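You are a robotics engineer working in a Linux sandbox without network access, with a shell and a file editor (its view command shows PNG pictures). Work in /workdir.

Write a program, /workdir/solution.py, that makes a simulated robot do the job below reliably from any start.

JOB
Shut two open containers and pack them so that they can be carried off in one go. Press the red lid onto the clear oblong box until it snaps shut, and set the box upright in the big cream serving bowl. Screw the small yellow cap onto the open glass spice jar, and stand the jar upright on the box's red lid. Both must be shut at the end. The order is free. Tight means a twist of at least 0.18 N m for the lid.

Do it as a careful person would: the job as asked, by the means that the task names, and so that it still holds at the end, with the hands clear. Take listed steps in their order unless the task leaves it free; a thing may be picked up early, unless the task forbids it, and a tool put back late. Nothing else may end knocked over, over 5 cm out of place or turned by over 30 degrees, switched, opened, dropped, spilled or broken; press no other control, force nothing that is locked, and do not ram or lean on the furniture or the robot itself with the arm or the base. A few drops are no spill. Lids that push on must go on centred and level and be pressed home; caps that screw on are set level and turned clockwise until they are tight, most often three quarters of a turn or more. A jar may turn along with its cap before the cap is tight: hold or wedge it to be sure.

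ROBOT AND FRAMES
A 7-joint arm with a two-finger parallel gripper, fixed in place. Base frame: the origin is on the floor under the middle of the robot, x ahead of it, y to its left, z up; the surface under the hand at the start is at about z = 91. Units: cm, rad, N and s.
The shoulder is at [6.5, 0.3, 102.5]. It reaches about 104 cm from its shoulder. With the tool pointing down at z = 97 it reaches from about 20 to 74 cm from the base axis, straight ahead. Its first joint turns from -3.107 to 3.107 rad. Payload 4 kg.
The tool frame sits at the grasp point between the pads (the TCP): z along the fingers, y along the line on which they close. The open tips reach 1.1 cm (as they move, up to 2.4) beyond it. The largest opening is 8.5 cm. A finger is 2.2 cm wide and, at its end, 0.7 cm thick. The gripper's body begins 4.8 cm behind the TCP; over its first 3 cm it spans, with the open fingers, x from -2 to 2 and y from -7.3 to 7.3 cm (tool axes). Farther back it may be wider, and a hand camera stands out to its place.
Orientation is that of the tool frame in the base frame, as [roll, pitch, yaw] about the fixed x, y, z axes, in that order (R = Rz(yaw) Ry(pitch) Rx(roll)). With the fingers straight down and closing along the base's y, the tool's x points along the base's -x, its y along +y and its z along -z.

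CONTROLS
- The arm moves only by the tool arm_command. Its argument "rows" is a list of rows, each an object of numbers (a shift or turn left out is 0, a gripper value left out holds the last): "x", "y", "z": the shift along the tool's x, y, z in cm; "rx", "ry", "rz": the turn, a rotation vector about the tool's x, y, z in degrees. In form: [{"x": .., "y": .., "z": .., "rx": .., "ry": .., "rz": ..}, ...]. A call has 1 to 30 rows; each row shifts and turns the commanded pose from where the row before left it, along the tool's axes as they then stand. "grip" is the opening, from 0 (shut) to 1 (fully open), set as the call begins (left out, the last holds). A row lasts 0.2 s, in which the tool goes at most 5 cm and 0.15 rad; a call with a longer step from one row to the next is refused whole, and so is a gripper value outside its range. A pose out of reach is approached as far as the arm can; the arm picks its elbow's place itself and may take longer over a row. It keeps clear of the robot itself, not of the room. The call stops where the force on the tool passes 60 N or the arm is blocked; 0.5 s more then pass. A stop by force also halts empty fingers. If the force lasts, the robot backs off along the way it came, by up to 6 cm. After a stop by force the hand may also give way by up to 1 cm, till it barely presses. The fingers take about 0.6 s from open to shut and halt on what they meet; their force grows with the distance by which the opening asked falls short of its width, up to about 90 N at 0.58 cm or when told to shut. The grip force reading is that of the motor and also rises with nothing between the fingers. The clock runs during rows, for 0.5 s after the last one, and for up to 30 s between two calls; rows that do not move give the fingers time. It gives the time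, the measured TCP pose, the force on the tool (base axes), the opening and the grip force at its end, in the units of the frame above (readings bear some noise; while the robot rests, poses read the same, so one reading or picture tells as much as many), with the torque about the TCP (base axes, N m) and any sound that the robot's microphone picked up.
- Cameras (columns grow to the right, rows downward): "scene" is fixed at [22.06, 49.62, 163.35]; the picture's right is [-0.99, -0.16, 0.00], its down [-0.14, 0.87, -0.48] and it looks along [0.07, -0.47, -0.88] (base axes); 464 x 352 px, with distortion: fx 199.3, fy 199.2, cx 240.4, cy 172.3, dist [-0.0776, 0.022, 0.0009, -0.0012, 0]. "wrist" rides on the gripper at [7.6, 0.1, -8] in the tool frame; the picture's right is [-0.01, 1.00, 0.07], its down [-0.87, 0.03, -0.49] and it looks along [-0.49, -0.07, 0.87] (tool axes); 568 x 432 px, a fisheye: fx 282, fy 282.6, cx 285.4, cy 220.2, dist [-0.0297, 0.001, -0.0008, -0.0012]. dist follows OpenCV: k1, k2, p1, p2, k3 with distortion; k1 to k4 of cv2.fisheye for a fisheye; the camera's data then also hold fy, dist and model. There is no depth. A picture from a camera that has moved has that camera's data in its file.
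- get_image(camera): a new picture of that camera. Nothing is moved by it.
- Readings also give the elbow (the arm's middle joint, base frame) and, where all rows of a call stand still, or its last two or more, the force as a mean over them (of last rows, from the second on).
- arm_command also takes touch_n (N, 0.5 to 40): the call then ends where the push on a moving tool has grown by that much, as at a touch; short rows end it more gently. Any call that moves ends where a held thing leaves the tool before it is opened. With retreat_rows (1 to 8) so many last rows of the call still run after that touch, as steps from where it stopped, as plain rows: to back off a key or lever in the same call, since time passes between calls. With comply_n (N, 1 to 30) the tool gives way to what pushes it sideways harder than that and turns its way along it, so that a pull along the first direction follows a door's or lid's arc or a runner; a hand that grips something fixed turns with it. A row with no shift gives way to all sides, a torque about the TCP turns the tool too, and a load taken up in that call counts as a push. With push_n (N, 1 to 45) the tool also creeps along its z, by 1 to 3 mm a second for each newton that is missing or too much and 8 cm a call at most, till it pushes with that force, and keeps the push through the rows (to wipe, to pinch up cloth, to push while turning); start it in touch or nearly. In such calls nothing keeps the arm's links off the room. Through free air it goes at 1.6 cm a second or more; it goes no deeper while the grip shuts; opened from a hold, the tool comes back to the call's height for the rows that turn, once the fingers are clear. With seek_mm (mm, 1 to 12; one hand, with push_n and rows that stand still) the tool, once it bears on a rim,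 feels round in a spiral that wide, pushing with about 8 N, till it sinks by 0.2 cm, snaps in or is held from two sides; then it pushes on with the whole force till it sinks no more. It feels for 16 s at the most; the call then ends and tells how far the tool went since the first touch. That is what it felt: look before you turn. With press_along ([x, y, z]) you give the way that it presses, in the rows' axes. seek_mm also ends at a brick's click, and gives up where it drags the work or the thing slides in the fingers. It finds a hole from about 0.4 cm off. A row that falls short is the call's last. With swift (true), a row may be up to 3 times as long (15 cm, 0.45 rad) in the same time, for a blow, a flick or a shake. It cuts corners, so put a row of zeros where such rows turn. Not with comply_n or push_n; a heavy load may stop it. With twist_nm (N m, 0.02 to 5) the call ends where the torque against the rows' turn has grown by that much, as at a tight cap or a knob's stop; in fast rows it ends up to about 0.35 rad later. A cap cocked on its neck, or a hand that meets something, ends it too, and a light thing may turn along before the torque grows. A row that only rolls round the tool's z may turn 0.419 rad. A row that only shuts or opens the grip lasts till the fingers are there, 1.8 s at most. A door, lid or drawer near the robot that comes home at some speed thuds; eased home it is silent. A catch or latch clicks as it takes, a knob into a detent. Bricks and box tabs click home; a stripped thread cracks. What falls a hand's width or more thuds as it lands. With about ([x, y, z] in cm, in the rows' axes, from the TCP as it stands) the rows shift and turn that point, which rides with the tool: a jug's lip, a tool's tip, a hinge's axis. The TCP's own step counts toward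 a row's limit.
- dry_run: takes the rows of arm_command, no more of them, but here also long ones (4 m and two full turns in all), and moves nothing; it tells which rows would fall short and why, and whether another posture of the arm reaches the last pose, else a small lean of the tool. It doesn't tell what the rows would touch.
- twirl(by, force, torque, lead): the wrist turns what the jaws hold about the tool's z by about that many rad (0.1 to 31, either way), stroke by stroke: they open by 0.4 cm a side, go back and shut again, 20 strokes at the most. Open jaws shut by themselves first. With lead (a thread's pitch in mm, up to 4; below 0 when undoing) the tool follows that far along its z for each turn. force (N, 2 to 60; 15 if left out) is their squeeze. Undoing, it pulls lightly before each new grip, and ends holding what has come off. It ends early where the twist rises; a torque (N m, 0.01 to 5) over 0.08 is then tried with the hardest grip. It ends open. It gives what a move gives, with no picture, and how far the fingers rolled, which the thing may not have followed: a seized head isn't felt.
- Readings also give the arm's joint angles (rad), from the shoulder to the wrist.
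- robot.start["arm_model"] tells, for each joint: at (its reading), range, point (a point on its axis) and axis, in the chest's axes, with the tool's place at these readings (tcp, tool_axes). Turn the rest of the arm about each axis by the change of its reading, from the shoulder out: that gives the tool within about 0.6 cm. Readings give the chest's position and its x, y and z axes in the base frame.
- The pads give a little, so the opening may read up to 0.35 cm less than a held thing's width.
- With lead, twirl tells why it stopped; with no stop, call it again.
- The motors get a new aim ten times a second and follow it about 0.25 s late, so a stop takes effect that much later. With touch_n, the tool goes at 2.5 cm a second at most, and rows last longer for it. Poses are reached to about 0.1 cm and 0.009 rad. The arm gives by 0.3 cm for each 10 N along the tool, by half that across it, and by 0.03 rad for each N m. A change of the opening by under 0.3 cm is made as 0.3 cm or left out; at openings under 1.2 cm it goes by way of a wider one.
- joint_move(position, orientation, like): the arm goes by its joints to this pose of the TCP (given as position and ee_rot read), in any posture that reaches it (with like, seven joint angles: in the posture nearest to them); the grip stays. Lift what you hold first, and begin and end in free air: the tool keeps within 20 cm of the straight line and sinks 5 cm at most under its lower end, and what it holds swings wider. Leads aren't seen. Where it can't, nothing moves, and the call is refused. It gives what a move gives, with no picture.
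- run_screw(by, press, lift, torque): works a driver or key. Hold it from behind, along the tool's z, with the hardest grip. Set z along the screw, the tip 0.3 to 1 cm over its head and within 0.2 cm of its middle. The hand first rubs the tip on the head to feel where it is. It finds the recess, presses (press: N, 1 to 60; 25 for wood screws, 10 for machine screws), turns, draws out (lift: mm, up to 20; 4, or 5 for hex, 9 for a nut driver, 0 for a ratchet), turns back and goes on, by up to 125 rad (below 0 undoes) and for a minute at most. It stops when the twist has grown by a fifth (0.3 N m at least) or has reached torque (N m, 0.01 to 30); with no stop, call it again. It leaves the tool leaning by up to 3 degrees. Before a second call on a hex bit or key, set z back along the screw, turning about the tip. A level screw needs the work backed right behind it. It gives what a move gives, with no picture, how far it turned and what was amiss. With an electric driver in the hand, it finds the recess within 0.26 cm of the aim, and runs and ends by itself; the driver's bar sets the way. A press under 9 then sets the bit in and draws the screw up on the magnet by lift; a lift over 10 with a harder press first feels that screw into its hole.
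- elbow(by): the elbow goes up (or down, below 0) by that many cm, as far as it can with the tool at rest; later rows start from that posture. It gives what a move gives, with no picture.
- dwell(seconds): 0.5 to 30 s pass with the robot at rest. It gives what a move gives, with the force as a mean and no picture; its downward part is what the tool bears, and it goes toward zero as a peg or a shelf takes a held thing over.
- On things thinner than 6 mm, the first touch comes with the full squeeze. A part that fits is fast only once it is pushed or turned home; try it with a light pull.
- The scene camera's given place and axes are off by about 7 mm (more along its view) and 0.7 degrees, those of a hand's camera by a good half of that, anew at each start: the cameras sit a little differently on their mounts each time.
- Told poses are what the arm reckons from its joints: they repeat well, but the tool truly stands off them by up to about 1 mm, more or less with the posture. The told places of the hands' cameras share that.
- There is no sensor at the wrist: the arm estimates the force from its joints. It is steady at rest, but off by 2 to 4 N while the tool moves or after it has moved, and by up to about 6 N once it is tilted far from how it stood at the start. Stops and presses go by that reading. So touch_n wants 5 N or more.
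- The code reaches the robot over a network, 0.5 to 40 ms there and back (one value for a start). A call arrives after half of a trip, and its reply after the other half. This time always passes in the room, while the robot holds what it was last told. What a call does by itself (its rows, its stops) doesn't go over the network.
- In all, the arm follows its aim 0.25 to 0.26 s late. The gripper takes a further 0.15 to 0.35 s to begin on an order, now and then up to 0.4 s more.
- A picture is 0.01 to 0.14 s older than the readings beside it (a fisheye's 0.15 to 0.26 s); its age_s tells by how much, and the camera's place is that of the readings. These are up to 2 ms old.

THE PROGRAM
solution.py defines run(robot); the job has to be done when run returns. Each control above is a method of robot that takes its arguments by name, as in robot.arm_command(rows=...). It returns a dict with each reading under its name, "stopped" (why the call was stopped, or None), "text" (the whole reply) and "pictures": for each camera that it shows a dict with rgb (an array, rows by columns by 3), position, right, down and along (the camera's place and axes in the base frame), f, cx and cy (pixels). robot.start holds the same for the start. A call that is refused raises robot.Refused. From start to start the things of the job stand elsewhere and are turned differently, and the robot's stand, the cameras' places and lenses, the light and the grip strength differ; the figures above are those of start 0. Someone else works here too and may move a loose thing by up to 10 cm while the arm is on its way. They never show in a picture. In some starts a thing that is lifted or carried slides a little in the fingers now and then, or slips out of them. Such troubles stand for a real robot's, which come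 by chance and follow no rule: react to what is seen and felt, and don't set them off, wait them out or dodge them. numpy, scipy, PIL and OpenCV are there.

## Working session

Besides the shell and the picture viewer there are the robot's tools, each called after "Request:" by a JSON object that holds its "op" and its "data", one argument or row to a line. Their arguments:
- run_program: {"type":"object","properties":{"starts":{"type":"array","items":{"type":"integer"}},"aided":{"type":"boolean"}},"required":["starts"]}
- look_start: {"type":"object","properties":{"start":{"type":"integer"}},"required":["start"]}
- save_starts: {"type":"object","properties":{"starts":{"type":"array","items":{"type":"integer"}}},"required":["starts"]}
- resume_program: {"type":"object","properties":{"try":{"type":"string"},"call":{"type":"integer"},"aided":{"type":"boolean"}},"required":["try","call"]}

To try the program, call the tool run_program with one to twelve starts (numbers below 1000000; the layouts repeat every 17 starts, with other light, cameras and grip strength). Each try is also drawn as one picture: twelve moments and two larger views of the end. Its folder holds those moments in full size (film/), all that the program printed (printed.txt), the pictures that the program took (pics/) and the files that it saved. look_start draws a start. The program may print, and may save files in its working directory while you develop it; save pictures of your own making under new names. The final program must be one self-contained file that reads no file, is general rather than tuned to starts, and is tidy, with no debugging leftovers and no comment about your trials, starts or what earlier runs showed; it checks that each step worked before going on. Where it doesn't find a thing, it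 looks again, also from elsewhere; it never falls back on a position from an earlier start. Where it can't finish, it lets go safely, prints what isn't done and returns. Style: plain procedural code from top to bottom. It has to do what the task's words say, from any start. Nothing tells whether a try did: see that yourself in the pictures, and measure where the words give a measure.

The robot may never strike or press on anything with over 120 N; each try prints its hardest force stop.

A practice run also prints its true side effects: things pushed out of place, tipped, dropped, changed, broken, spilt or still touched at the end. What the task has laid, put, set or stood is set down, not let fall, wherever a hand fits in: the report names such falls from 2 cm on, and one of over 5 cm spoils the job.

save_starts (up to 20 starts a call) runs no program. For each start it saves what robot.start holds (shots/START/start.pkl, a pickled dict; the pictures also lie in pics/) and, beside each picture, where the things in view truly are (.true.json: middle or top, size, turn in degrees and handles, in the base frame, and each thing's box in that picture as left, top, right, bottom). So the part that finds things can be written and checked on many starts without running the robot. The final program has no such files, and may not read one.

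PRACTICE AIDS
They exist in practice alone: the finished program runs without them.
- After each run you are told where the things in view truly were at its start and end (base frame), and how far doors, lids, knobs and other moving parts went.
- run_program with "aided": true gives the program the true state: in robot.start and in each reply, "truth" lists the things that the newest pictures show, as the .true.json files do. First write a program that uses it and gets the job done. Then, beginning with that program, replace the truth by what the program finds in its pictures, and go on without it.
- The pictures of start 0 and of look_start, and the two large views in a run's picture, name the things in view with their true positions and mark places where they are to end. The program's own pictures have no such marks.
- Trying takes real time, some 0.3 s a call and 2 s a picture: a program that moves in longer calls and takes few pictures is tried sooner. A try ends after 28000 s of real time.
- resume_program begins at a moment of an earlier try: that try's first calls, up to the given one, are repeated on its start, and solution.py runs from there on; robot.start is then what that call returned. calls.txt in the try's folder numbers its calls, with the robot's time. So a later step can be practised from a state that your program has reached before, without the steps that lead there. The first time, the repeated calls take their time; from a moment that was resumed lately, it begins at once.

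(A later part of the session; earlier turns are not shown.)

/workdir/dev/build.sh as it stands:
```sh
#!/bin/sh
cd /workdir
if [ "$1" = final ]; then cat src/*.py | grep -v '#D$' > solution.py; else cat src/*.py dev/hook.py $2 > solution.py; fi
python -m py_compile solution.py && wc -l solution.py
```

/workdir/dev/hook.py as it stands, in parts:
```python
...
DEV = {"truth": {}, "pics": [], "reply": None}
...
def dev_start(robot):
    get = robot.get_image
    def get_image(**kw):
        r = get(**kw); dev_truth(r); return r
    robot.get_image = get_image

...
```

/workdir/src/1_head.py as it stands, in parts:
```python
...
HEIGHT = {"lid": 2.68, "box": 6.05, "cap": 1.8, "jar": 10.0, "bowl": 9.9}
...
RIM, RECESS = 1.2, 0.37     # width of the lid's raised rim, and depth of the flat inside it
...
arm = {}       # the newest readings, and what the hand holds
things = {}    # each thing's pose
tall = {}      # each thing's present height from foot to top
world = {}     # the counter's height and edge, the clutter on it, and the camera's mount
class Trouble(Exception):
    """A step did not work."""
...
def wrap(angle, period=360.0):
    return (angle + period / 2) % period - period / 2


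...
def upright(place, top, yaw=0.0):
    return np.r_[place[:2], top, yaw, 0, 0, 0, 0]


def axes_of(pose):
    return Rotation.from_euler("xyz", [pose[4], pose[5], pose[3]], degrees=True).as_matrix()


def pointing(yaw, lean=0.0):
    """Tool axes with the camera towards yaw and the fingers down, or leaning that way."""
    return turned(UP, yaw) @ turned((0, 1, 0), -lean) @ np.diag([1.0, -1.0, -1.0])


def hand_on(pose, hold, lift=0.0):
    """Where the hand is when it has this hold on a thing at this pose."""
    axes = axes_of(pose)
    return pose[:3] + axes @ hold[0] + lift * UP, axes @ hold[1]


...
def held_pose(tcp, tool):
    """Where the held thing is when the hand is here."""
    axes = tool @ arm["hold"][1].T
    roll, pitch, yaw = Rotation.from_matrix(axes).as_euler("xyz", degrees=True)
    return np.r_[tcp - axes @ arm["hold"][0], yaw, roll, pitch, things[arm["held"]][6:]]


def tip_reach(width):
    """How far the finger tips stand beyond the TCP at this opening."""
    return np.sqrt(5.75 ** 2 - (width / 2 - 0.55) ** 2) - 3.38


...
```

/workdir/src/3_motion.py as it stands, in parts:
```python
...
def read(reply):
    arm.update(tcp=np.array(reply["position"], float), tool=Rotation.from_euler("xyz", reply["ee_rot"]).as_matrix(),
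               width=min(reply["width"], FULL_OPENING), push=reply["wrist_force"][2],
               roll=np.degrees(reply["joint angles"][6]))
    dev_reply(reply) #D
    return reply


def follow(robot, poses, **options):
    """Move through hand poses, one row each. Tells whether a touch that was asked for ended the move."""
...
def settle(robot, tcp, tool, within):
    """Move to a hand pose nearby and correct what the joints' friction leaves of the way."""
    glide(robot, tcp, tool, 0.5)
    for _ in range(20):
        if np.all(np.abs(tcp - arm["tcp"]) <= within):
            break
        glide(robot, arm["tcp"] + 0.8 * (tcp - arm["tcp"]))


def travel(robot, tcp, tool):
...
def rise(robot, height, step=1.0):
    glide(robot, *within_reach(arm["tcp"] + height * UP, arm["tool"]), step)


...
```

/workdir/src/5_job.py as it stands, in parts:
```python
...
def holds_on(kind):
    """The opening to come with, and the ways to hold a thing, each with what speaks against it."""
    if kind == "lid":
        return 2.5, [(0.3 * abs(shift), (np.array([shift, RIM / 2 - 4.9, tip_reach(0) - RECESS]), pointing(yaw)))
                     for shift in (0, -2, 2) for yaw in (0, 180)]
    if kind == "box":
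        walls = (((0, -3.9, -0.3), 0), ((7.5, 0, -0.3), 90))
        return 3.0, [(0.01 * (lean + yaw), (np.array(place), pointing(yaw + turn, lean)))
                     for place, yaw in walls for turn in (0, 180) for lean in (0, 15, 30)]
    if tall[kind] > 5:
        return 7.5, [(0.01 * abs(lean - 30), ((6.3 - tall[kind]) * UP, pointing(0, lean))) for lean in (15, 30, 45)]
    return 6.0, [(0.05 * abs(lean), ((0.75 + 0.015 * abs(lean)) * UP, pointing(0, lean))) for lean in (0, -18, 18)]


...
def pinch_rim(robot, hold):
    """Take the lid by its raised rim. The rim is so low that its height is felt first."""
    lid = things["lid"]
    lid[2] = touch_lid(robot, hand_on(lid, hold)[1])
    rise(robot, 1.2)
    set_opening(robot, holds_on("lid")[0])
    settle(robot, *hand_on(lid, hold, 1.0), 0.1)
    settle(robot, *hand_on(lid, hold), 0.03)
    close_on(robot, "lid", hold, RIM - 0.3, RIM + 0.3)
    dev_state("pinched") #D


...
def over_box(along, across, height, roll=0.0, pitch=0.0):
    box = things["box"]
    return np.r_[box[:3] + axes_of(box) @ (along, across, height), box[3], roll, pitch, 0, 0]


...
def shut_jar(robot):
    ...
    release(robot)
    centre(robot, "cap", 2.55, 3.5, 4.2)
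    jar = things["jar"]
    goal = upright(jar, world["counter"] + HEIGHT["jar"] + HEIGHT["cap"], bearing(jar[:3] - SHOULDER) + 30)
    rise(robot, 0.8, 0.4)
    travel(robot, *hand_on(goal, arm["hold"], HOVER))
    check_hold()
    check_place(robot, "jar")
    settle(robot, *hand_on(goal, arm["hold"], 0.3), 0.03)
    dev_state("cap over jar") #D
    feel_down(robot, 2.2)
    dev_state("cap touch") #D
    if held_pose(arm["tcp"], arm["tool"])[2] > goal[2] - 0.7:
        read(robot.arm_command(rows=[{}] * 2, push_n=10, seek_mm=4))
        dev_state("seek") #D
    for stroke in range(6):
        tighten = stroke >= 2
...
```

```bash
cd /workdir && python - <<'EOF'
s=open('src/5_job.py').read()
s=s.replace("tip_reach(0) - RECESS]), pointing(yaw)))","tip_reach(0) - RECESS + 0.06]), pointing(yaw)))")
s=s.replace("settle(robot, *hand_on(lid, hold), 0.03)","settle(robot, *hand_on(lid, hold), (0.15, 0.15, 0.03))")
s=s.replace('''settle(robot, *hand_on(goal, arm["hold"], 0.3), 0.03)''','''settle(robot, *hand_on(goal, arm["hold"], 0.3), (0.04, 0.04, 0.15))''')
open('src/5_job.py','w').write(s)
EOF
dev/build.sh dev
```

```text
1082 solution.py
```

Request:
{"op": "run_program", "data": {
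  "starts": [2],
  "aided": true
}}

```text
start 2: the program ran to its end; ended at 402 s after 210 calls; force stops 0; side effects: none; picture: runs/021_start2/film.png
truly, at the start (base frame, cm): food box middle [53.2, 7.3, 94.3], turned -89.0 degrees; serving bowl top [53.5, -27.3, 92.1], turned -95.0 degrees; cumin jar middle [66.1, -6.3, 96.3], turned -65.0 degrees; lid middle [48.4, 34.8, 93.1], turned -120.0 degrees; serving bowl middle [53.5, -27.3, 96.3], turned -95.0 degrees; lid middle [42.2, -2.1, 92.2], turned -57.0 degrees
truly, at the end (base frame, cm): food box middle [53.2, -27.3, 96.7], turned 150.0 degrees; serving bowl top [53.4, -27.2, 92.1], turned -95.0 degrees; cumin jar middle [53.4, -27.0, 105.1], turned 113.0 degrees; lid middle [53.3, -27.2, 99.6], turned -30.0 degrees; lid middle [53.5, -26.9, 109.5], turned -65.0 degrees; serving bowl middle [53.4, -27.2, 96.3], turned -95.0 degrees
truly, parts that move: pepper mill head turns from 0 (shut) to 360 (open) degrees: 0 at the start, 0 to 0 on the way, 0 at the end; citrus press lever turns from 143 (shut) to 0 (open) degrees: -0 at the start, -0 to -0 on the way, -0 at the end
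) ('cap', [62.0, -6.0, 102.5], 11.0, 0) 
  cap touch t 307.9 [62.02 -6.15 11.42] F [-1.1, -3.8, -2.1] Mz -0.1 w 3.88 q7 113 ('jar', [62.0, -6.1, 96.3], -80.0, 0) ('cap', [62.0, -6.1, 101.0], 11.0, 0) stopped in row 7: the force on the tool changed by as much as was asked; the commanded pose now lies on the row's line, as far along as the tool got
  stroke t 314.3 [62.02 -6.07 11.17] F [-2.1, -2.8, 8.6] Mz -0.1 w 3.88 q7 -96 ('jar', [62.0, -6.1, 96.3], -80.0, 0) ('cap', [62.0, -6.1, 100.8], 144.0, 0) 
  stroke t 329.2 [62.14 -6.15 11.16] F [-2.0, -1.9, 11.1] Mz -0.1 w 3.92 q7 -96 ('jar', [62.2, -6.1, 96.3], 154.0, 0) ('cap', [62.2, -6.1, 100.7], -24.0, 0) 
  stroke t 351.7 [62.35 -6.3  11.19] F [-2.5, -1.9, 1.5] Mz -0.14 w 3.88 q7 33 ('jar', [62.5, -6.2, 96.3], 128.0, 0) ('cap', [62.5, -6.2, 100.7], -50.0, 0) stopped in row 14: the torque grew by the amount asked; the commanded pose is now the measured one
  released t 353.9 [62.36 -6.31 13.7 ] F [-1.3, -3.2, -1.7] Mz -0.15 w 6.04 q7 33 ('jar', [62.5, -6.2, 96.3], 128.0, 0) ('cap', [62.5, -6.2, 100.7], -50.0, 0) 
 #31 spot r2.5 score 0.98 share 1.00 lid [ 53.27 -27.22 100.38] err [-0.02 -0.1  -0.32 -0.14] [ 1.71 -0.15  0.1   0.02] tilt 2
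 #33 spot r2.5 score 0.98 share 0.92 cap [ 62.54  -6.26 101.6 ] err [ 0.04 -0.06 -0.    0.  ] [ 0.    0.   -0.01 -0.04] tilt 0
jar hold cost 0.04
 #34 spot r3 score 0.99 share 1.00 cap [ 62.55  -6.32 101.6 ] err [ 0.05 -0.12 -0.    0.  ] [ 0.    0.   -0.01 -0.01] tilt 0
  over goal t 392.6 [ 53.24 -27.17  15.87] F [1.9, -3.3, -2.2] Mz -0.08 w 4.24 q7 3 ('box', [53.2, -27.3, 96.7], 150.0, 2) ('jar', [53.2, -27.1, 105.8], 113.0, 0) ('lid', [53.2, -27.3, 99.6], -30.0, 2) ('bowl', [53.4, -27.2, 96.3], -95.0, 0) ('cap', [53.3, -27.2, 110.3], -65.0, 0) 
  down t 396.2 [ 53.24 -27.2   15.17] F [-0.5, -3.8, 1.2] Mz 0.11 w 4.24 q7 3 ('box', [53.2, -27.3, 96.7], 150.0, 1) ('jar', [53.3, -27.2, 105.1], 113.0, 0) ('lid', [53.2, -27.3, 99.6], -30.0, 1) ('bowl', [53.4, -27.2, 96.3], -95.0, 0) ('cap', [53.3, -27.2, 109.6], -65.0, 0) stopped in row 16: the force on the tool changed by as much as was asked; the commanded pose now lies on the row's line, as far along as the tool got
  released t 399.4 [ 50.06 -25.25  21.61] F [-0.5, -3.3, -1.6] Mz -0.02 w 7.56 q7 1 ('box', [53.2, -27.3, 96.7], 150.0, 2) ('jar', [53.4, -27.0, 105.1], 113.0, 2) ('lid', [53.3, -27.2, 99.6], -30.0, 2) ('bowl', [53.4, -27.2, 96.3], -95.0, 0) ('cap', [53.5, -26.9, 109.5], -65.0, 2) 
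end t 402.3 pictures 34 cpu 15
```

```bash
cd /workdir && cut -c1-250 runs/021_start2/printed.txt | sed -n '6,62p'
```

```text
 #10 spot r2.5 score 0.47 share 1.00 box [53.21  7.25 97.14] err [-0.05 -0.01 -0.16 -0.45] [ 0.    0.   -0.06 -0.02] tilt 0
 #12 spot r2.5 score 0.96 share 1.00 lid [48.38 34.78 93.84] err [-0.03  0.   -0.06 -0.5 ] [ 0.22 -0.    0.02  0.01] tilt 0
lid hold cost 0.25 [ 0.   -4.3   2.03]
 #13 spot r3 score 0.63 share 1.00 lid [48.48 34.77 94.01] err [ 0.01 -0.09  0.11 -0.63] [ 0.15 -0.04  0.   -0.01] tilt 0
  touch t 74.9 [48.42 34.81  4.81] F [-1.1, -3.4, -1.3] Mz -0.14 w 0.0 q7 4 ('lid', [48.4, 34.8, 93.1], -120.0, 0) stopped in row 25: the force on the tool changed by as much as was asked; the commanded pose now lies on the row's line, as far along a
  pinched t 83.3 [52.08 32.59  4.88] F [-1.1, -2.3, 0.1] Mz -0.05 w 1.2 q7 9 ('lid', [48.4, 34.8, 93.1], -120.0, 0) 
 #14 in hand share 0.95 lid [ 58.38   7.37 100.93] err [-0.07  0.08 -0.07 -0.99] [-3.33 -0.59  0.02  0.01] tilt 0
 #14    expected lid [ 58.31   7.31 100.94] err [-0.01  0.01 -0.06 -0.21] [-0.09 -0.23  0.02  0.01] tilt 0
 #14 beside share 1.00 box [53.18  7.28 97.3 ] err [ 0.02 -0.02 -0.   -0.36] [ 0.    0.   -0.06 -0.02] tilt 0
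   stage (0.4, 0.4, 3.7, 0, 4) [0.4  0.3  3.64] 1.0 6 box [53.2, 7.3, 94.3] 0 1.2
   stage (0.4, 0.4, 2.65, 0, 4) [0.4  0.4  2.64] 1.0 6 box [53.2, 7.3, 94.3] 0 1.2
   stage (-0.23, 0.4, 2.65, 0, 4) [0.1  0.4  2.64] 0.0 6 box [53.2, 7.6, 94.3] 0 1.2
   stage (-0.23, 0.4, 2.1, 0, 0) [0.1  0.4  2.14] 1.0 3 box [53.2, 7.6, 94.3] 0 1.2
   stage (0.23, 0.4, 2.1, 0, 0) [0.1  0.3  2.04] 0.0 3 box [53.2, 7.1, 94.3] 0 1.2
   stage (0, 0.4, 2.1, 0, 0) [0.   0.4  2.14] 0.0 3 box [53.2, 7.2, 94.3] 0 1.2
   stage (0, 0.4, 1.7, -5, 0) [0.   0.3  1.74] 0.0 2 box [53.2, 7.2, 94.3] 0 1.2
   stage (0, -0.3, 1.7, -5, 0) [0.   0.1  1.74] 0.0 2 box [52.7, 7.3, 94.3] 0 1.2
   stage (0, -0.3, 1.05, 0, 0) [ 0.1  -0.    0.74] 1.0 3 box [52.9, 7.3, 94.4] 2 1.2
  released t 117.7 [48.42  6.95 10.26] F [-3.0, -4.1, -2.6] Mz -0.07 w 2.56 q7 -100 ('box', [53.0, 7.2, 94.3], -89.0, 0) ('lid', [52.9, 7.2, 97.3], 91.0, 0) 
 #15 spot r3 score 0.78 share 1.00 lid [52.9   7.2  98.04] err [ 0.   -0.   -0.16  0.41] [ 0.06  0.02  0.12 -0.  ] tilt 0
  touch t 130.5 [52.92  7.23  8.87] F [-1.2, -2.9, 1.4] Mz -0.11 w 0.0 q7 -17 ('box', [53.0, 7.2, 94.3], -89.0, 0) ('lid', [52.9, 7.2, 97.3], 91.0, 0) stopped in row 28: the force on the tool changed by as much as was asked; the commanded pose now li
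loose top 6.9
   !! t 132.6 ['heard: snap']
  pressed t 132.6 [52.95  7.25  8.7 ] F [-8.5, -5.8, 29.9] Mz -0.06 w 0.0 q7 -18 ('box', [53.0, 7.2, 94.3], -89.0, 0) ('lid', [53.0, 7.2, 97.2], 91.0, 0) 
 #17 spot r2.5 score 0.84 share 0.94 bowl [ 53.3  -27.25 101.15] err [-0.2   0.05 -0.15 -0.  ] [ 0.    0.   -0.02 -0.26] tilt 0
 #19 spot r2.5 score 0.95 share 1.00 lid [52.98  7.22 97.87] err [ 0.02  0.02 -0.13  0.27] [-0.12 -0.33  0.08  0.05] tilt 0
box hold cost 0.17 [ 0.   -4.3   2.03]
 #20 spot r3 score 0.60 share 1.00 lid [52.99  7.28 98.28] err [0.08 0.01 0.28 0.32] [-0.9   0.03 -0.07 -0.06] tilt 0
  touch t 170.6 [52.93  7.24  8.78] F [-1.3, -3.0, -0.2] Mz 0.09 w 0.0 q7 65 ('box', [53.0, 7.2, 94.3], -89.0, 0) ('lid', [53.0, 7.2, 97.2], 91.0, 0) stopped in row 24: the force on the tool changed by as much as was asked; the commanded pose now lie
  pinched t 177.9 [48.73  7.11  8.84] F [0.6, -1.8, -1.5] Mz 0.01 w 1.2 q7 66 ('box', [53.0, 7.2, 94.3], -89.0, 0) ('lid', [53.0, 7.2, 97.2], 91.0, 0) 
 #21 in hand share 0.95 lid [ 53.22 -27.26 102.45] err [ 0.12  0.14 -0.05 -0.33] [-2.62 -0.19  0.08  0.05] tilt 0
 #21    expected lid [ 53.34 -27.2  102.45] err [ 0.05  0.03 -0.05 -0.42] [ 0.21 -0.11  0.08  0.05] tilt 0
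  in bowl t 198.2 [ 55.67 -23.4   11.02] F [2.4, -3.8, 10.1] Mz -0.08 w 1.2 q7 -12 ('box', [53.3, -27.3, 96.7], 149.0, 3) ('lid', [53.4, -27.2, 99.6], -31.0, 3) ('bowl', [53.4, -27.2, 96.3], -95.0, 0) 
  released t 201.1 [ 55.6 -23.3  12.7] F [0.2, -2.6, -1.0] Mz -0.2 w 2.56 q7 -11 ('box', [53.2, -27.3, 96.7], 150.0, 2) ('lid', [53.2, -27.3, 99.6], -30.0, 2) ('bowl', [53.4, -27.2, 96.3], -95.0, 0) 
 #23 spot r2.5 score 0.87 share 0.67 jar [ 66.02  -6.36 101.25] err [-0.08 -0.06 -0.05  0.  ] [0. 0. 0. 0.] tilt 0
 #24 spot r3 score 0.90 share 0.62 jar [ 65.91  -6.52 101.25] err [-0.19 -0.22 -0.05  0.  ] [0. 0. 0. 0.] tilt 0
  over goal t 227.6 [61.94 -5.98  7.1 ] F [1.5, -2.1, -2.7] Mz 0.05 w 4.28 q7 -21 ('jar', [62.0, -6.0, 97.1], -80.0, 0) 
  down t 231.9 [62.   -6.    6.29] F [-0.3, -1.4, -1.0] Mz -0.02 w 4.28 q7 -21 ('jar', [62.0, -6.0, 96.3], -80.0, 0) stopped in row 19: the force on the tool changed by as much as was asked; the commanded pose now lies on the row's line, as far along
  released t 235.1 [58.52 -5.1  12.36] F [-0.1, -3.3, -2.0] Mz 0.06 w 7.56 q7 -20 ('jar', [62.0, -6.0, 96.3], -80.0, 0) 
 #26 spot r2.5 score 0.97 share 1.00 cap [42.24 -2.07 93.05] err [ 0.04  0.03 -0.05  0.  ] [ 0.    0.   -0.   -0.04] tilt 0
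centre cost jar 0.1
 #27 spot r3 score 0.87 share 0.72 jar [ 62.17  -6.28 101.24] err [ 0.17 -0.28 -0.06  0.  ] [0. 0. 0. 0.] tilt 0
 #27 centred jar [ 61.97  -6.05 101.24] err [ 0.01 -0.05 -0.06  0.  ] [0. 0. 0. 0.] tilt 0
 #27 centred jar [ 62.    -6.08 101.24] err [-0.02  0.02 -0.06  0.  ] [0. 0. 0. 0.] tilt 0
  released t 272.3 [61.98 -6.05 13.34] F [-0.5, -3.7, -2.4] Mz -0.18 w 7.56 q7 49 ('jar', [62.0, -6.1, 96.3], -80.0, 0) 
centre cost cap 0.09
 #28 spot r3 score 1.00 share 1.00 cap [42.23 -2.18 93.05] err [ 0.03 -0.08 -0.05  0.  ] [0.   0.   0.02 0.03] tilt 0
 #28 centred cap [42.27 -2.04 93.05] err [ 0.01 -0.06 -0.05  0.  ] [0. 0. 0. 0.] tilt 0
 #28 centred cap [42.29 -2.06 93.05] err [-0.04  0.01 -0.05  0.  ] [0. 0. 0. 0.] tilt 0
 #29 spot r3 score 0.75 share 0.85 jar [ 61.89  -5.81 101.24] err [-0.11  0.29 -0.06  0.  ] [0. 0. 0. 0.] tilt 0
  cap over jar t 299.4 [62.04 -6.06 12.88] F [0.3, -3.6, -1.5] Mz -0.06 w 3.88 q7 113 ('jar', [62.0, -6.1, 96.3], -80.0, 0) ('cap', [62.0, -6.0, 102.5], 11.0, 0) 
  cap touch t 307.9 [62.02 -6.15 11.42] F [-1.1, -3.8, -2.1] Mz -0.1 w 3.88 q7 113 ('jar', [62.0, -6.1, 96.3], -80.0, 0) ('cap', [62.0, -6.1, 101.0], 11.0, 0) stopped in row 7: the force on the tool changed by as much as was asked; the commanded pose
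  stroke t 314.3 [62.02 -6.07 11.17] F [-2.1, -2.8, 8.6] Mz -0.1 w 3.88 q7 -96 ('jar', [62.0, -6.1, 96.3], -80.0, 0) ('cap', [62.0, -6.1, 100.8], 144.0, 0) 
  stroke t 329.2 [62.14 -6.15 11.16] F [-2.0, -1.9, 11.1] Mz -0.1 w 3.92 q7 -96 ('jar', [62.2, -6.1, 96.3], 154.0, 0) ('cap', [62.2, -6.1, 100.7], -24.0, 0) 
  stroke t 351.7 [62.35 -6.3  11.19] F [-2.5, -1.9, 1.5] Mz -0.14 w 3.88 q7 33 ('jar', [62.5, -6.2, 96.3], 128.0, 0) ('cap', [62.5, -6.2, 100.7], -50.0, 0) stopped in row 14: the torque grew by the amount asked; the commanded pose is now the measured
  released t 353.9 [62.36 -6.31 13.7 ] F [-1.3, -3.2, -1.7] Mz -0.15 w 6.04 q7 33 ('jar', [62.5, -6.2, 96.3], 128.0, 0) ('cap', [62.5, -6.2, 100.7], -50.0, 0) 
 #31 spot r2.5 score 0.98 share 1.00 lid [ 53.27 -27.22 100.38] err [-0.02 -0.1  -0.32 -0.14] [ 1.71 -0.15  0.1   0.02] tilt 2
```

View /workdir/runs/021_start2/film.png

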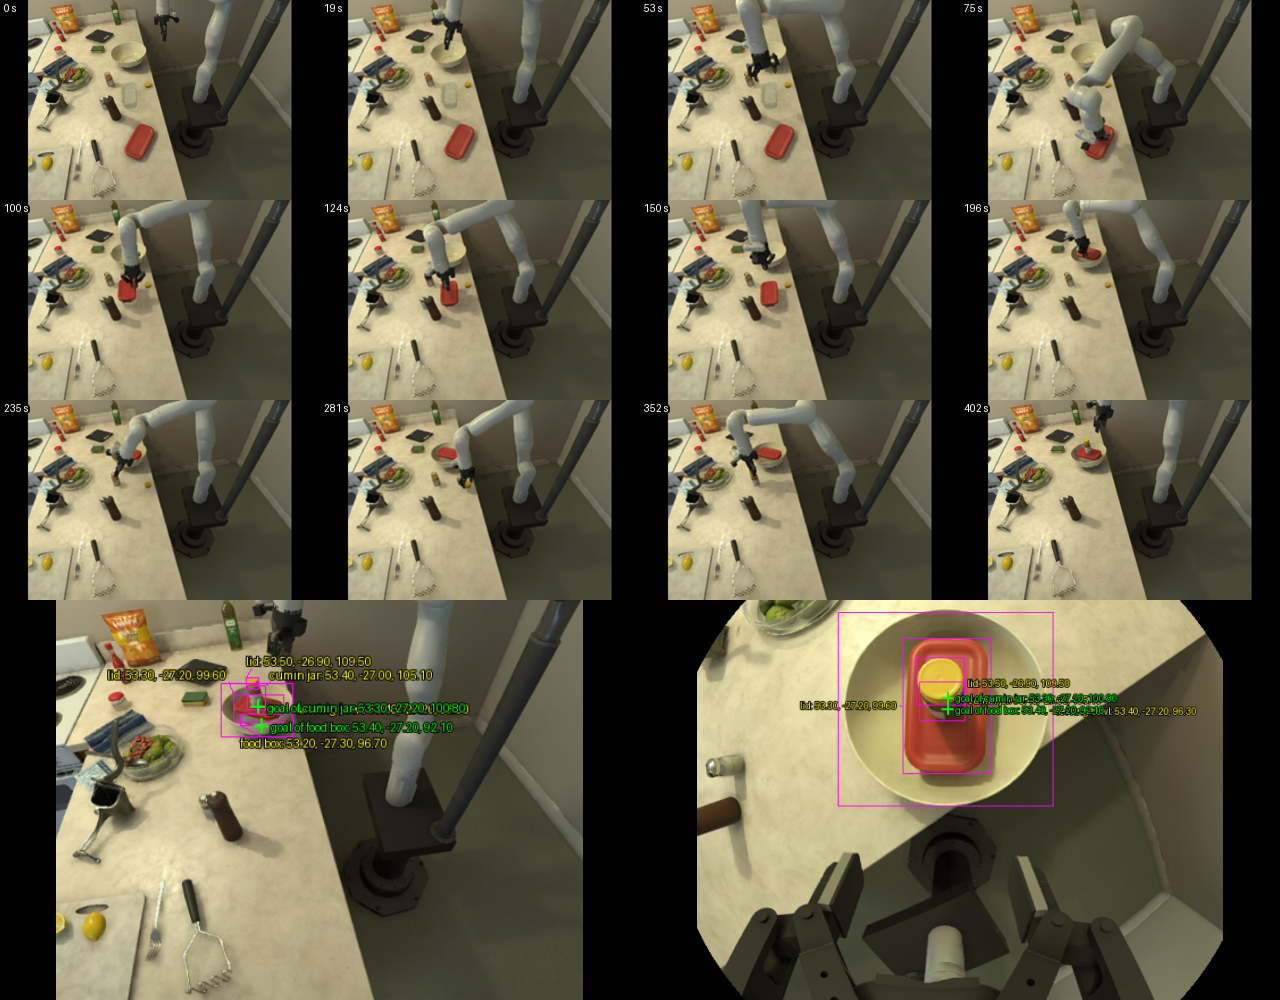

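```bash
cd /workdir && grep -n get_image runs/021_start2/calls.txt | sed -n '13,15p'; cat > dev/x1.py <<'EOF'

def run(robot):
    dev_start(robot)
    arm.update(held=None); tall.update(HEIGHT)
    world.update(counter=91.25, mount=np.zeros(6), clutter=np.zeros((0, 3)))
    read(robot.start)
    T = DEV["truth"]
    things["box"] = upright(np.array(T["box"]["centre"]), 97.3, T["box"]["yaw"])
    things["lid"] = things["box"].copy()
    hold = (np.array([0, -4.3, 2.03]), pointing(0))
    if hand_on(things["box"], hold)[1][:, 0] @ arm["tool"][:, 0] < 0: hold = (hold[0], pointing(180))
    arm.update(held="lid", hold=hold)
    A = axes_of(things["box"])
    def go(*stage):
        settle(robot, *hand_on(over_box(*stage), hold), 0.08)
        return (held_pose(arm["tcp"], arm["tool"])[:3] - T["box"]["centre"]) @ A, (np.array(T["lid"]["centre"]) - T["box"]["centre"]) @ A
    def sweep(tag, stages):
        R = [go(*s) for s in stages][1:]
        print(tag, "hand-box", np.mean([r[0] for r in R], 0), np.std([r[0] for r in R], 0), "lid-box", np.mean([r[1] for r in R], 0), T["box"]["yaw"], T["lid"]["yaw"], T["box"]["tilt"], T["lid"]["tilt"])
    go(0.5, 0.3, 3.7, 0, 4); go(0.5, 0.3, 2.65, 0, 4)
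    sweep("pitched -x", [(-0.17 * i, 0.3, 2.65, 0, 4) for i in range(1, 7)])
    go(-1.1, 0.3, 2.1, 0, 0)
    sweep("level -x", [(-1.1 - 0.17 * i, 0.3, 2.1, 0, 0) for i in range(1, 7)])
    sweep("level +x", [(-1.9 + 0.17 * i, 0.3, 2.1, 0, 0) for i in range(1, 7)])
    go(-0.95, 0.4, 1.7, -5, 0)
    sweep("rolled -y", [(-0.95, -0.17 * i, 1.7, -5, 0) for i in range(1, 7)])
    go(-0.95, -1.05, 1.2, 0, 0)
    sweep("level -y", [(-0.95, -1.05 - 0.17 * i, 1.2, 0, 0) for i in range(1, 7)])
    sweep("level +y", [(-0.95, -1.8 + 0.17 * i, 1.2, 0, 0) for i in range(1, 7)])
    sweep("low +x", [(-0.8 + 0.17 * i, -0.9, 1.2, 0, 0) for i in range(1, 7)])
    sweep("low -x", [(-0.17 * i, -0.9, 1.2, 0, 0) for i in range(1, 7)])
EOF
dev/build.sh dev dev/x1.py
```

```text
29:29 68.3 s get_image
42:42 97.5 s get_image
66:66 123.2 s get_image
1113 solution.py
```

Request:
{"op": "resume_program", "data": {
  "try": "021_start2",
  "call": 41,
  "aided": true
}}

```text
start 2: the program crashed; ended at 133 s after 44 calls; force stops 1, the hardest at 64 N; side effects: food box/cap is still touched; picture: runs/022_start2/film.png
truly, at the start (base frame, cm): food box middle [53.2, 7.3, 94.3], turned -89.0 degrees; serving bowl top [53.5, -27.3, 92.1], turned -95.0 degrees; cumin jar middle [66.1, -6.3, 96.3], turned -65.0 degrees; lid middle [48.4, 34.8, 93.1], turned -120.0 degrees; serving bowl middle [53.5, -27.3, 96.3], turned -95.0 degrees; lid middle [42.2, -2.1, 92.2], turned -57.0 degrees
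truly, at the end (base frame, cm): food box middle [52.1, 8.3, 94.3], turned -89.0 degrees; cumin jar middle [66.1, -6.3, 96.3], turned -65.0 degrees; lid middle [52.4, 8.2, 98.2], turned 91.0 degrees; lid middle [42.2, -2.1, 92.2], turned -57.0 degrees; pepper mill middle [61.0, 18.7, 97.2], turned -133.0 degrees; pepper mill head middle [61.0, 18.7, 105.6], turned to 0.0 degrees (shut 0.0, open 360.0); salt shaker middle [67.3, 11.7, 95.7], turned -84.0 degrees; serving bowl middle [53.5, -27.3, 96.3], turned -95.0 degrees; potato masher middle [67.3, 43.7, 94.2], turned 111.0 degrees; peeled avocado half middle [87.6, -9.8, 93.2]
truly, parts that move: pepper mill head turns from 0 (shut) to 360 (open) degrees: 0 at the start, 0 to 0 on the way, 0 at the end; citrus press lever turns from 143 (shut) to 0 (open) degrees: -0 at the start, -0 to -0 on the way, -0 at the end
pitched -x hand-box [0.19 0.29 5.65] [0.07 0.03 0.03] lid-box [0.08 0.28 4.78] -89.0 91.0 0 5
level -x hand-box [-0.05  0.33  5.09] [0.02 0.01 0.04] lid-box [-0.09  0.3   4.22] -89.0 91.0 0 1
level +x hand-box [0.16 0.31 5.09] [0.01 0.03 0.05] lid-box [0.11 0.3  4.22] -89.0 91.0 0 1
rolled -y hand-box [0.01 0.15 4.7 ] [0.02 0.01 0.04] lid-box [0.   0.06 3.82] -89.0 91.0 0 5
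   !! t 132.6 ['stopped in row 1: the force on the tool passed its limit at 64 N (the readings are from after the stop); the commanded pose is now the measured one']
Traceback (most recent call last):
  File "solution.py", line 1109, in run
    go(-0.95, -1.05, 1.2, 0, 0)
    ~~^^^^^^^^^^^^^^^^^^^^^^^^^
  File "solution.py", line 1097, in go
    settle(robot, *hand_on(over_box(*stage), hold), 0.08)
    ~~~~~~^^^^^^^^^^^^^^^^^^^^^^^^^^^^^^^^^^^^^^^^^^^^^^^
  File "solution.py", line 545, in settle
    glide(robot, arm["tcp"] + 0.8 * (tcp - arm["tcp"]))
    ~~~~~^^^^^^^^^^^^^^^^^^^^^^^^^^^^^^^^^^^^^^^^^^^^^^
  File "solution.py", line 535, in glide
    return follow(robot, [(arm["tcp"] + share * (tcp - arm["tcp"]), arm["tool"] @ turned(turn, share))
  File "solution.py", line 527, in follow
    raise Trouble(stopped)
<run_path>.Trouble: stopped in row 1: the force on the tool passed its limit at 64 N (the readings are from after the stop); the commanded pose is now the measured one
```

```bash
cd /workdir && python - <<'EOF'
s=open('src/3_motion.py').read()
s=s.replace('''        if np.all(np.abs(tcp - arm["tcp"]) <= within):
            break
''','''        if np.all(np.abs(tcp - arm["tcp"]) <= within):
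            break
        if arm["push"] > 12:
            raise Trouble("something is in the hand's way")
''')
open('src/3_motion.py','w').write(s)
EOF
cat > dev/x1.py <<'EOF'

def run(robot):
    dev_start(robot)
    arm.update(held=None); tall.update(HEIGHT)
    world.update(counter=91.25, mount=np.zeros(6), clutter=np.zeros((0, 3)))
    read(robot.start)
    T = DEV["truth"]
    things["box"] = upright(np.array(T["box"]["centre"]), 97.3, T["box"]["yaw"])
    things["lid"] = things["box"].copy()
    hold = (np.array([0, -4.3, 2.03]), pointing(0))
    if hand_on(things["box"], hold)[1][:, 0] @ arm["tool"][:, 0] < 0: hold = (hold[0], pointing(180))
    arm.update(held="lid", hold=hold)
    A = axes_of(things["box"])
    far = ((0.7, 0.4, 3.7, 0, 4), (0.7, 0.4, 2.65, 0, 4), (-0.2, 0.4, 2.65, 0, 4), (-0.55, 0.4, 2.25, 0, 0), (-0.45, 0.75, 1.9, -8, 0), (-0.45, -0.15, 1.9, -8, 0), (-0.45, -0.55, 1.1, 0, 0))
    near = tuple((a, -b, h, -r, p) for a, b, h, r, p in far)
    errs = [(0, 0, 0), (.25, .25, 1.5), (-.25, .25, -1.5), (.25, -.25, -2.5), (-.25, -.25, 2.5), (0, 0, 1), (.1, -.1, -1), (0, 0, 0)]
    for n, e in enumerate(errs):
      for name, S in (("far", far), ("near", near)):
        if n % 2: S = tuple((-a, b, h, r, -p) for a, b, h, r, p in S)
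        things["box"] = upright(np.array(T["box"]["centre"]) + A @ [e[0], e[1], 0], 97.3, T["box"]["yaw"] + e[2])
        settle(robot, *hand_on(over_box(*S[0]), hold), 0.08)
        poses = [hand_on(over_box(*s), hold) for a, b in zip(S, S[1:]) for s in np.linspace(a, b, 6)[1:]]
        hit = follow(robot, poses, touch_n=6)
        print(name, e, hit, (np.array(T["lid"]["centre"]) - T["box"]["centre"]) @ A - [0, 0, 2.2], wrap(T["box"]["yaw"] - T["lid"]["yaw"], 180), T["box"]["tilt"], T["lid"]["tilt"], arm["push"], arm["width"], end=" ")
        rise(robot, 2.6, 0.4); print(T["box"]["centre"])
EOF
dev/build.sh dev dev/x1.py
```

```text
1109 solution.py
```

Request:
{"op": "resume_program", "data": {
  "try": "021_start2",
  "call": 41,
  "aided": true
}}

```text
start 2: the program ran to its end; ended at 248 s after 51 calls; force stops 0; side effects: food box/cap is still touched; picture: runs/023_start2/film.png
truly, at the start (base frame, cm): food box middle [53.2, 7.3, 94.3], turned -89.0 degrees; serving bowl top [53.5, -27.3, 92.1], turned -95.0 degrees; cumin jar middle [66.1, -6.3, 96.3], turned -65.0 degrees; lid middle [48.4, 34.8, 93.1], turned -120.0 degrees; serving bowl middle [53.5, -27.3, 96.3], turned -95.0 degrees; lid middle [42.2, -2.1, 92.2], turned -57.0 degrees
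truly, at the end (base frame, cm): food box middle [52.7, 7.7, 94.3], turned -87.0 degrees; cumin jar middle [66.1, -6.3, 96.3], turned -65.0 degrees; lid middle [52.8, 7.7, 100.1], turned 93.0 degrees; lid middle [42.2, -2.1, 92.2], turned -57.0 degrees; pepper mill head middle [61.0, 18.7, 105.6], turned to 0.0 degrees (shut 0.0, open 360.0); pepper mill middle [61.0, 18.7, 97.2], turned -133.0 degrees; salt shaker middle [67.3, 11.7, 95.7], turned -84.0 degrees; serving bowl middle [53.5, -27.3, 96.3], turned -95.0 degrees; potato masher middle [67.3, 43.7, 94.2], turned 111.0 degrees; peeled avocado half middle [87.6, -9.8, 93.2]; peeled avocado half middle [84.9, -16.7, 93.2]
truly, parts that move: pepper mill head turns from 0 (shut) to 360 (open) degrees: 0 at the start, 0 to 0 on the way, 0 at the end; citrus press lever turns from 143 (shut) to 0 (open) degrees: -0 at the start, -0 to -0 on the way, -0 at the end
far (0, 0, 0) True [0.11 0.4  2.7 ] 0.0 0 5 -0.9 1.2 [53.2, 7.6, 94.3]
near (0, 0, 0) False [0. 0. 1.] 0.0 0 1 -1.7 1.2 [53.6, 8.2, 94.3]
far (0.25, 0.25, 1.5) False [0. 0. 1.] 0.0 0 1 -4.0 1.2 [53.3, 7.5, 94.3]
near (0.25, 0.25, 1.5) False [0.  0.1 1.1] 0.0 0 0 -2.5 1.2 [54.1, 6.9, 94.3]
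far (-0.25, 0.25, -1.5) False [0.  0.  1.1] 0.0 0 1 -1.5 1.2 [53.7, 7.7, 94.3]
near (-0.25, 0.25, -1.5) False [-0.1  0.   1. ] 0.0 0 0 -0.9 1.2 [54.4, 8.5, 94.3]
far (0.25, -0.25, -2.5) False [ 0.1 -0.   1. ] 0.0 0 1 -1.3 1.2 [53.6, 7.9, 94.3]
near (0.25, -0.25, -2.5) False [0.  0.  0.9] 0.0 0 1 -1.2 1.2 [53.9, 7.1, 94.3]
far (-0.25, -0.25, 2.5) False [-0.  -0.1  1. ] 0.0 0 0 -0.9 1.2 [53.0, 7.9, 94.3]
near (-0.25, -0.25, 2.5) False [0. 0. 1.] 0.0 0 1 -1.6 1.2 [53.2, 8.7, 94.3]
far (0, 0, 1) False [0. 0. 1.] 0.0 0 0 -1.1 1.2 [52.6, 8.2, 94.3]
near (0, 0, 1) False [0.  0.1 1. ] 0.0 0 0 0.2 1.2 [53.1, 7.8, 94.3]
far (0.1, -0.1, -1) False [0.  0.  1.1] 0.0 0 1 -0.3 1.2 [52.4, 8.2, 94.3]
near (0.1, -0.1, -1) False [0. 0. 1.] 0.0 0 0 -2.2 1.2 [52.8, 8.6, 94.3]
far (0, 0, 0) False [0.  0.1 1.1] 0.0 0 0 -0.8 1.2 [52.2, 8.1, 94.3]
near (0, 0, 0) False [0.  0.1 1.1] 0.0 0 0 -2.5 1.2 [52.7, 7.7, 94.3]
```

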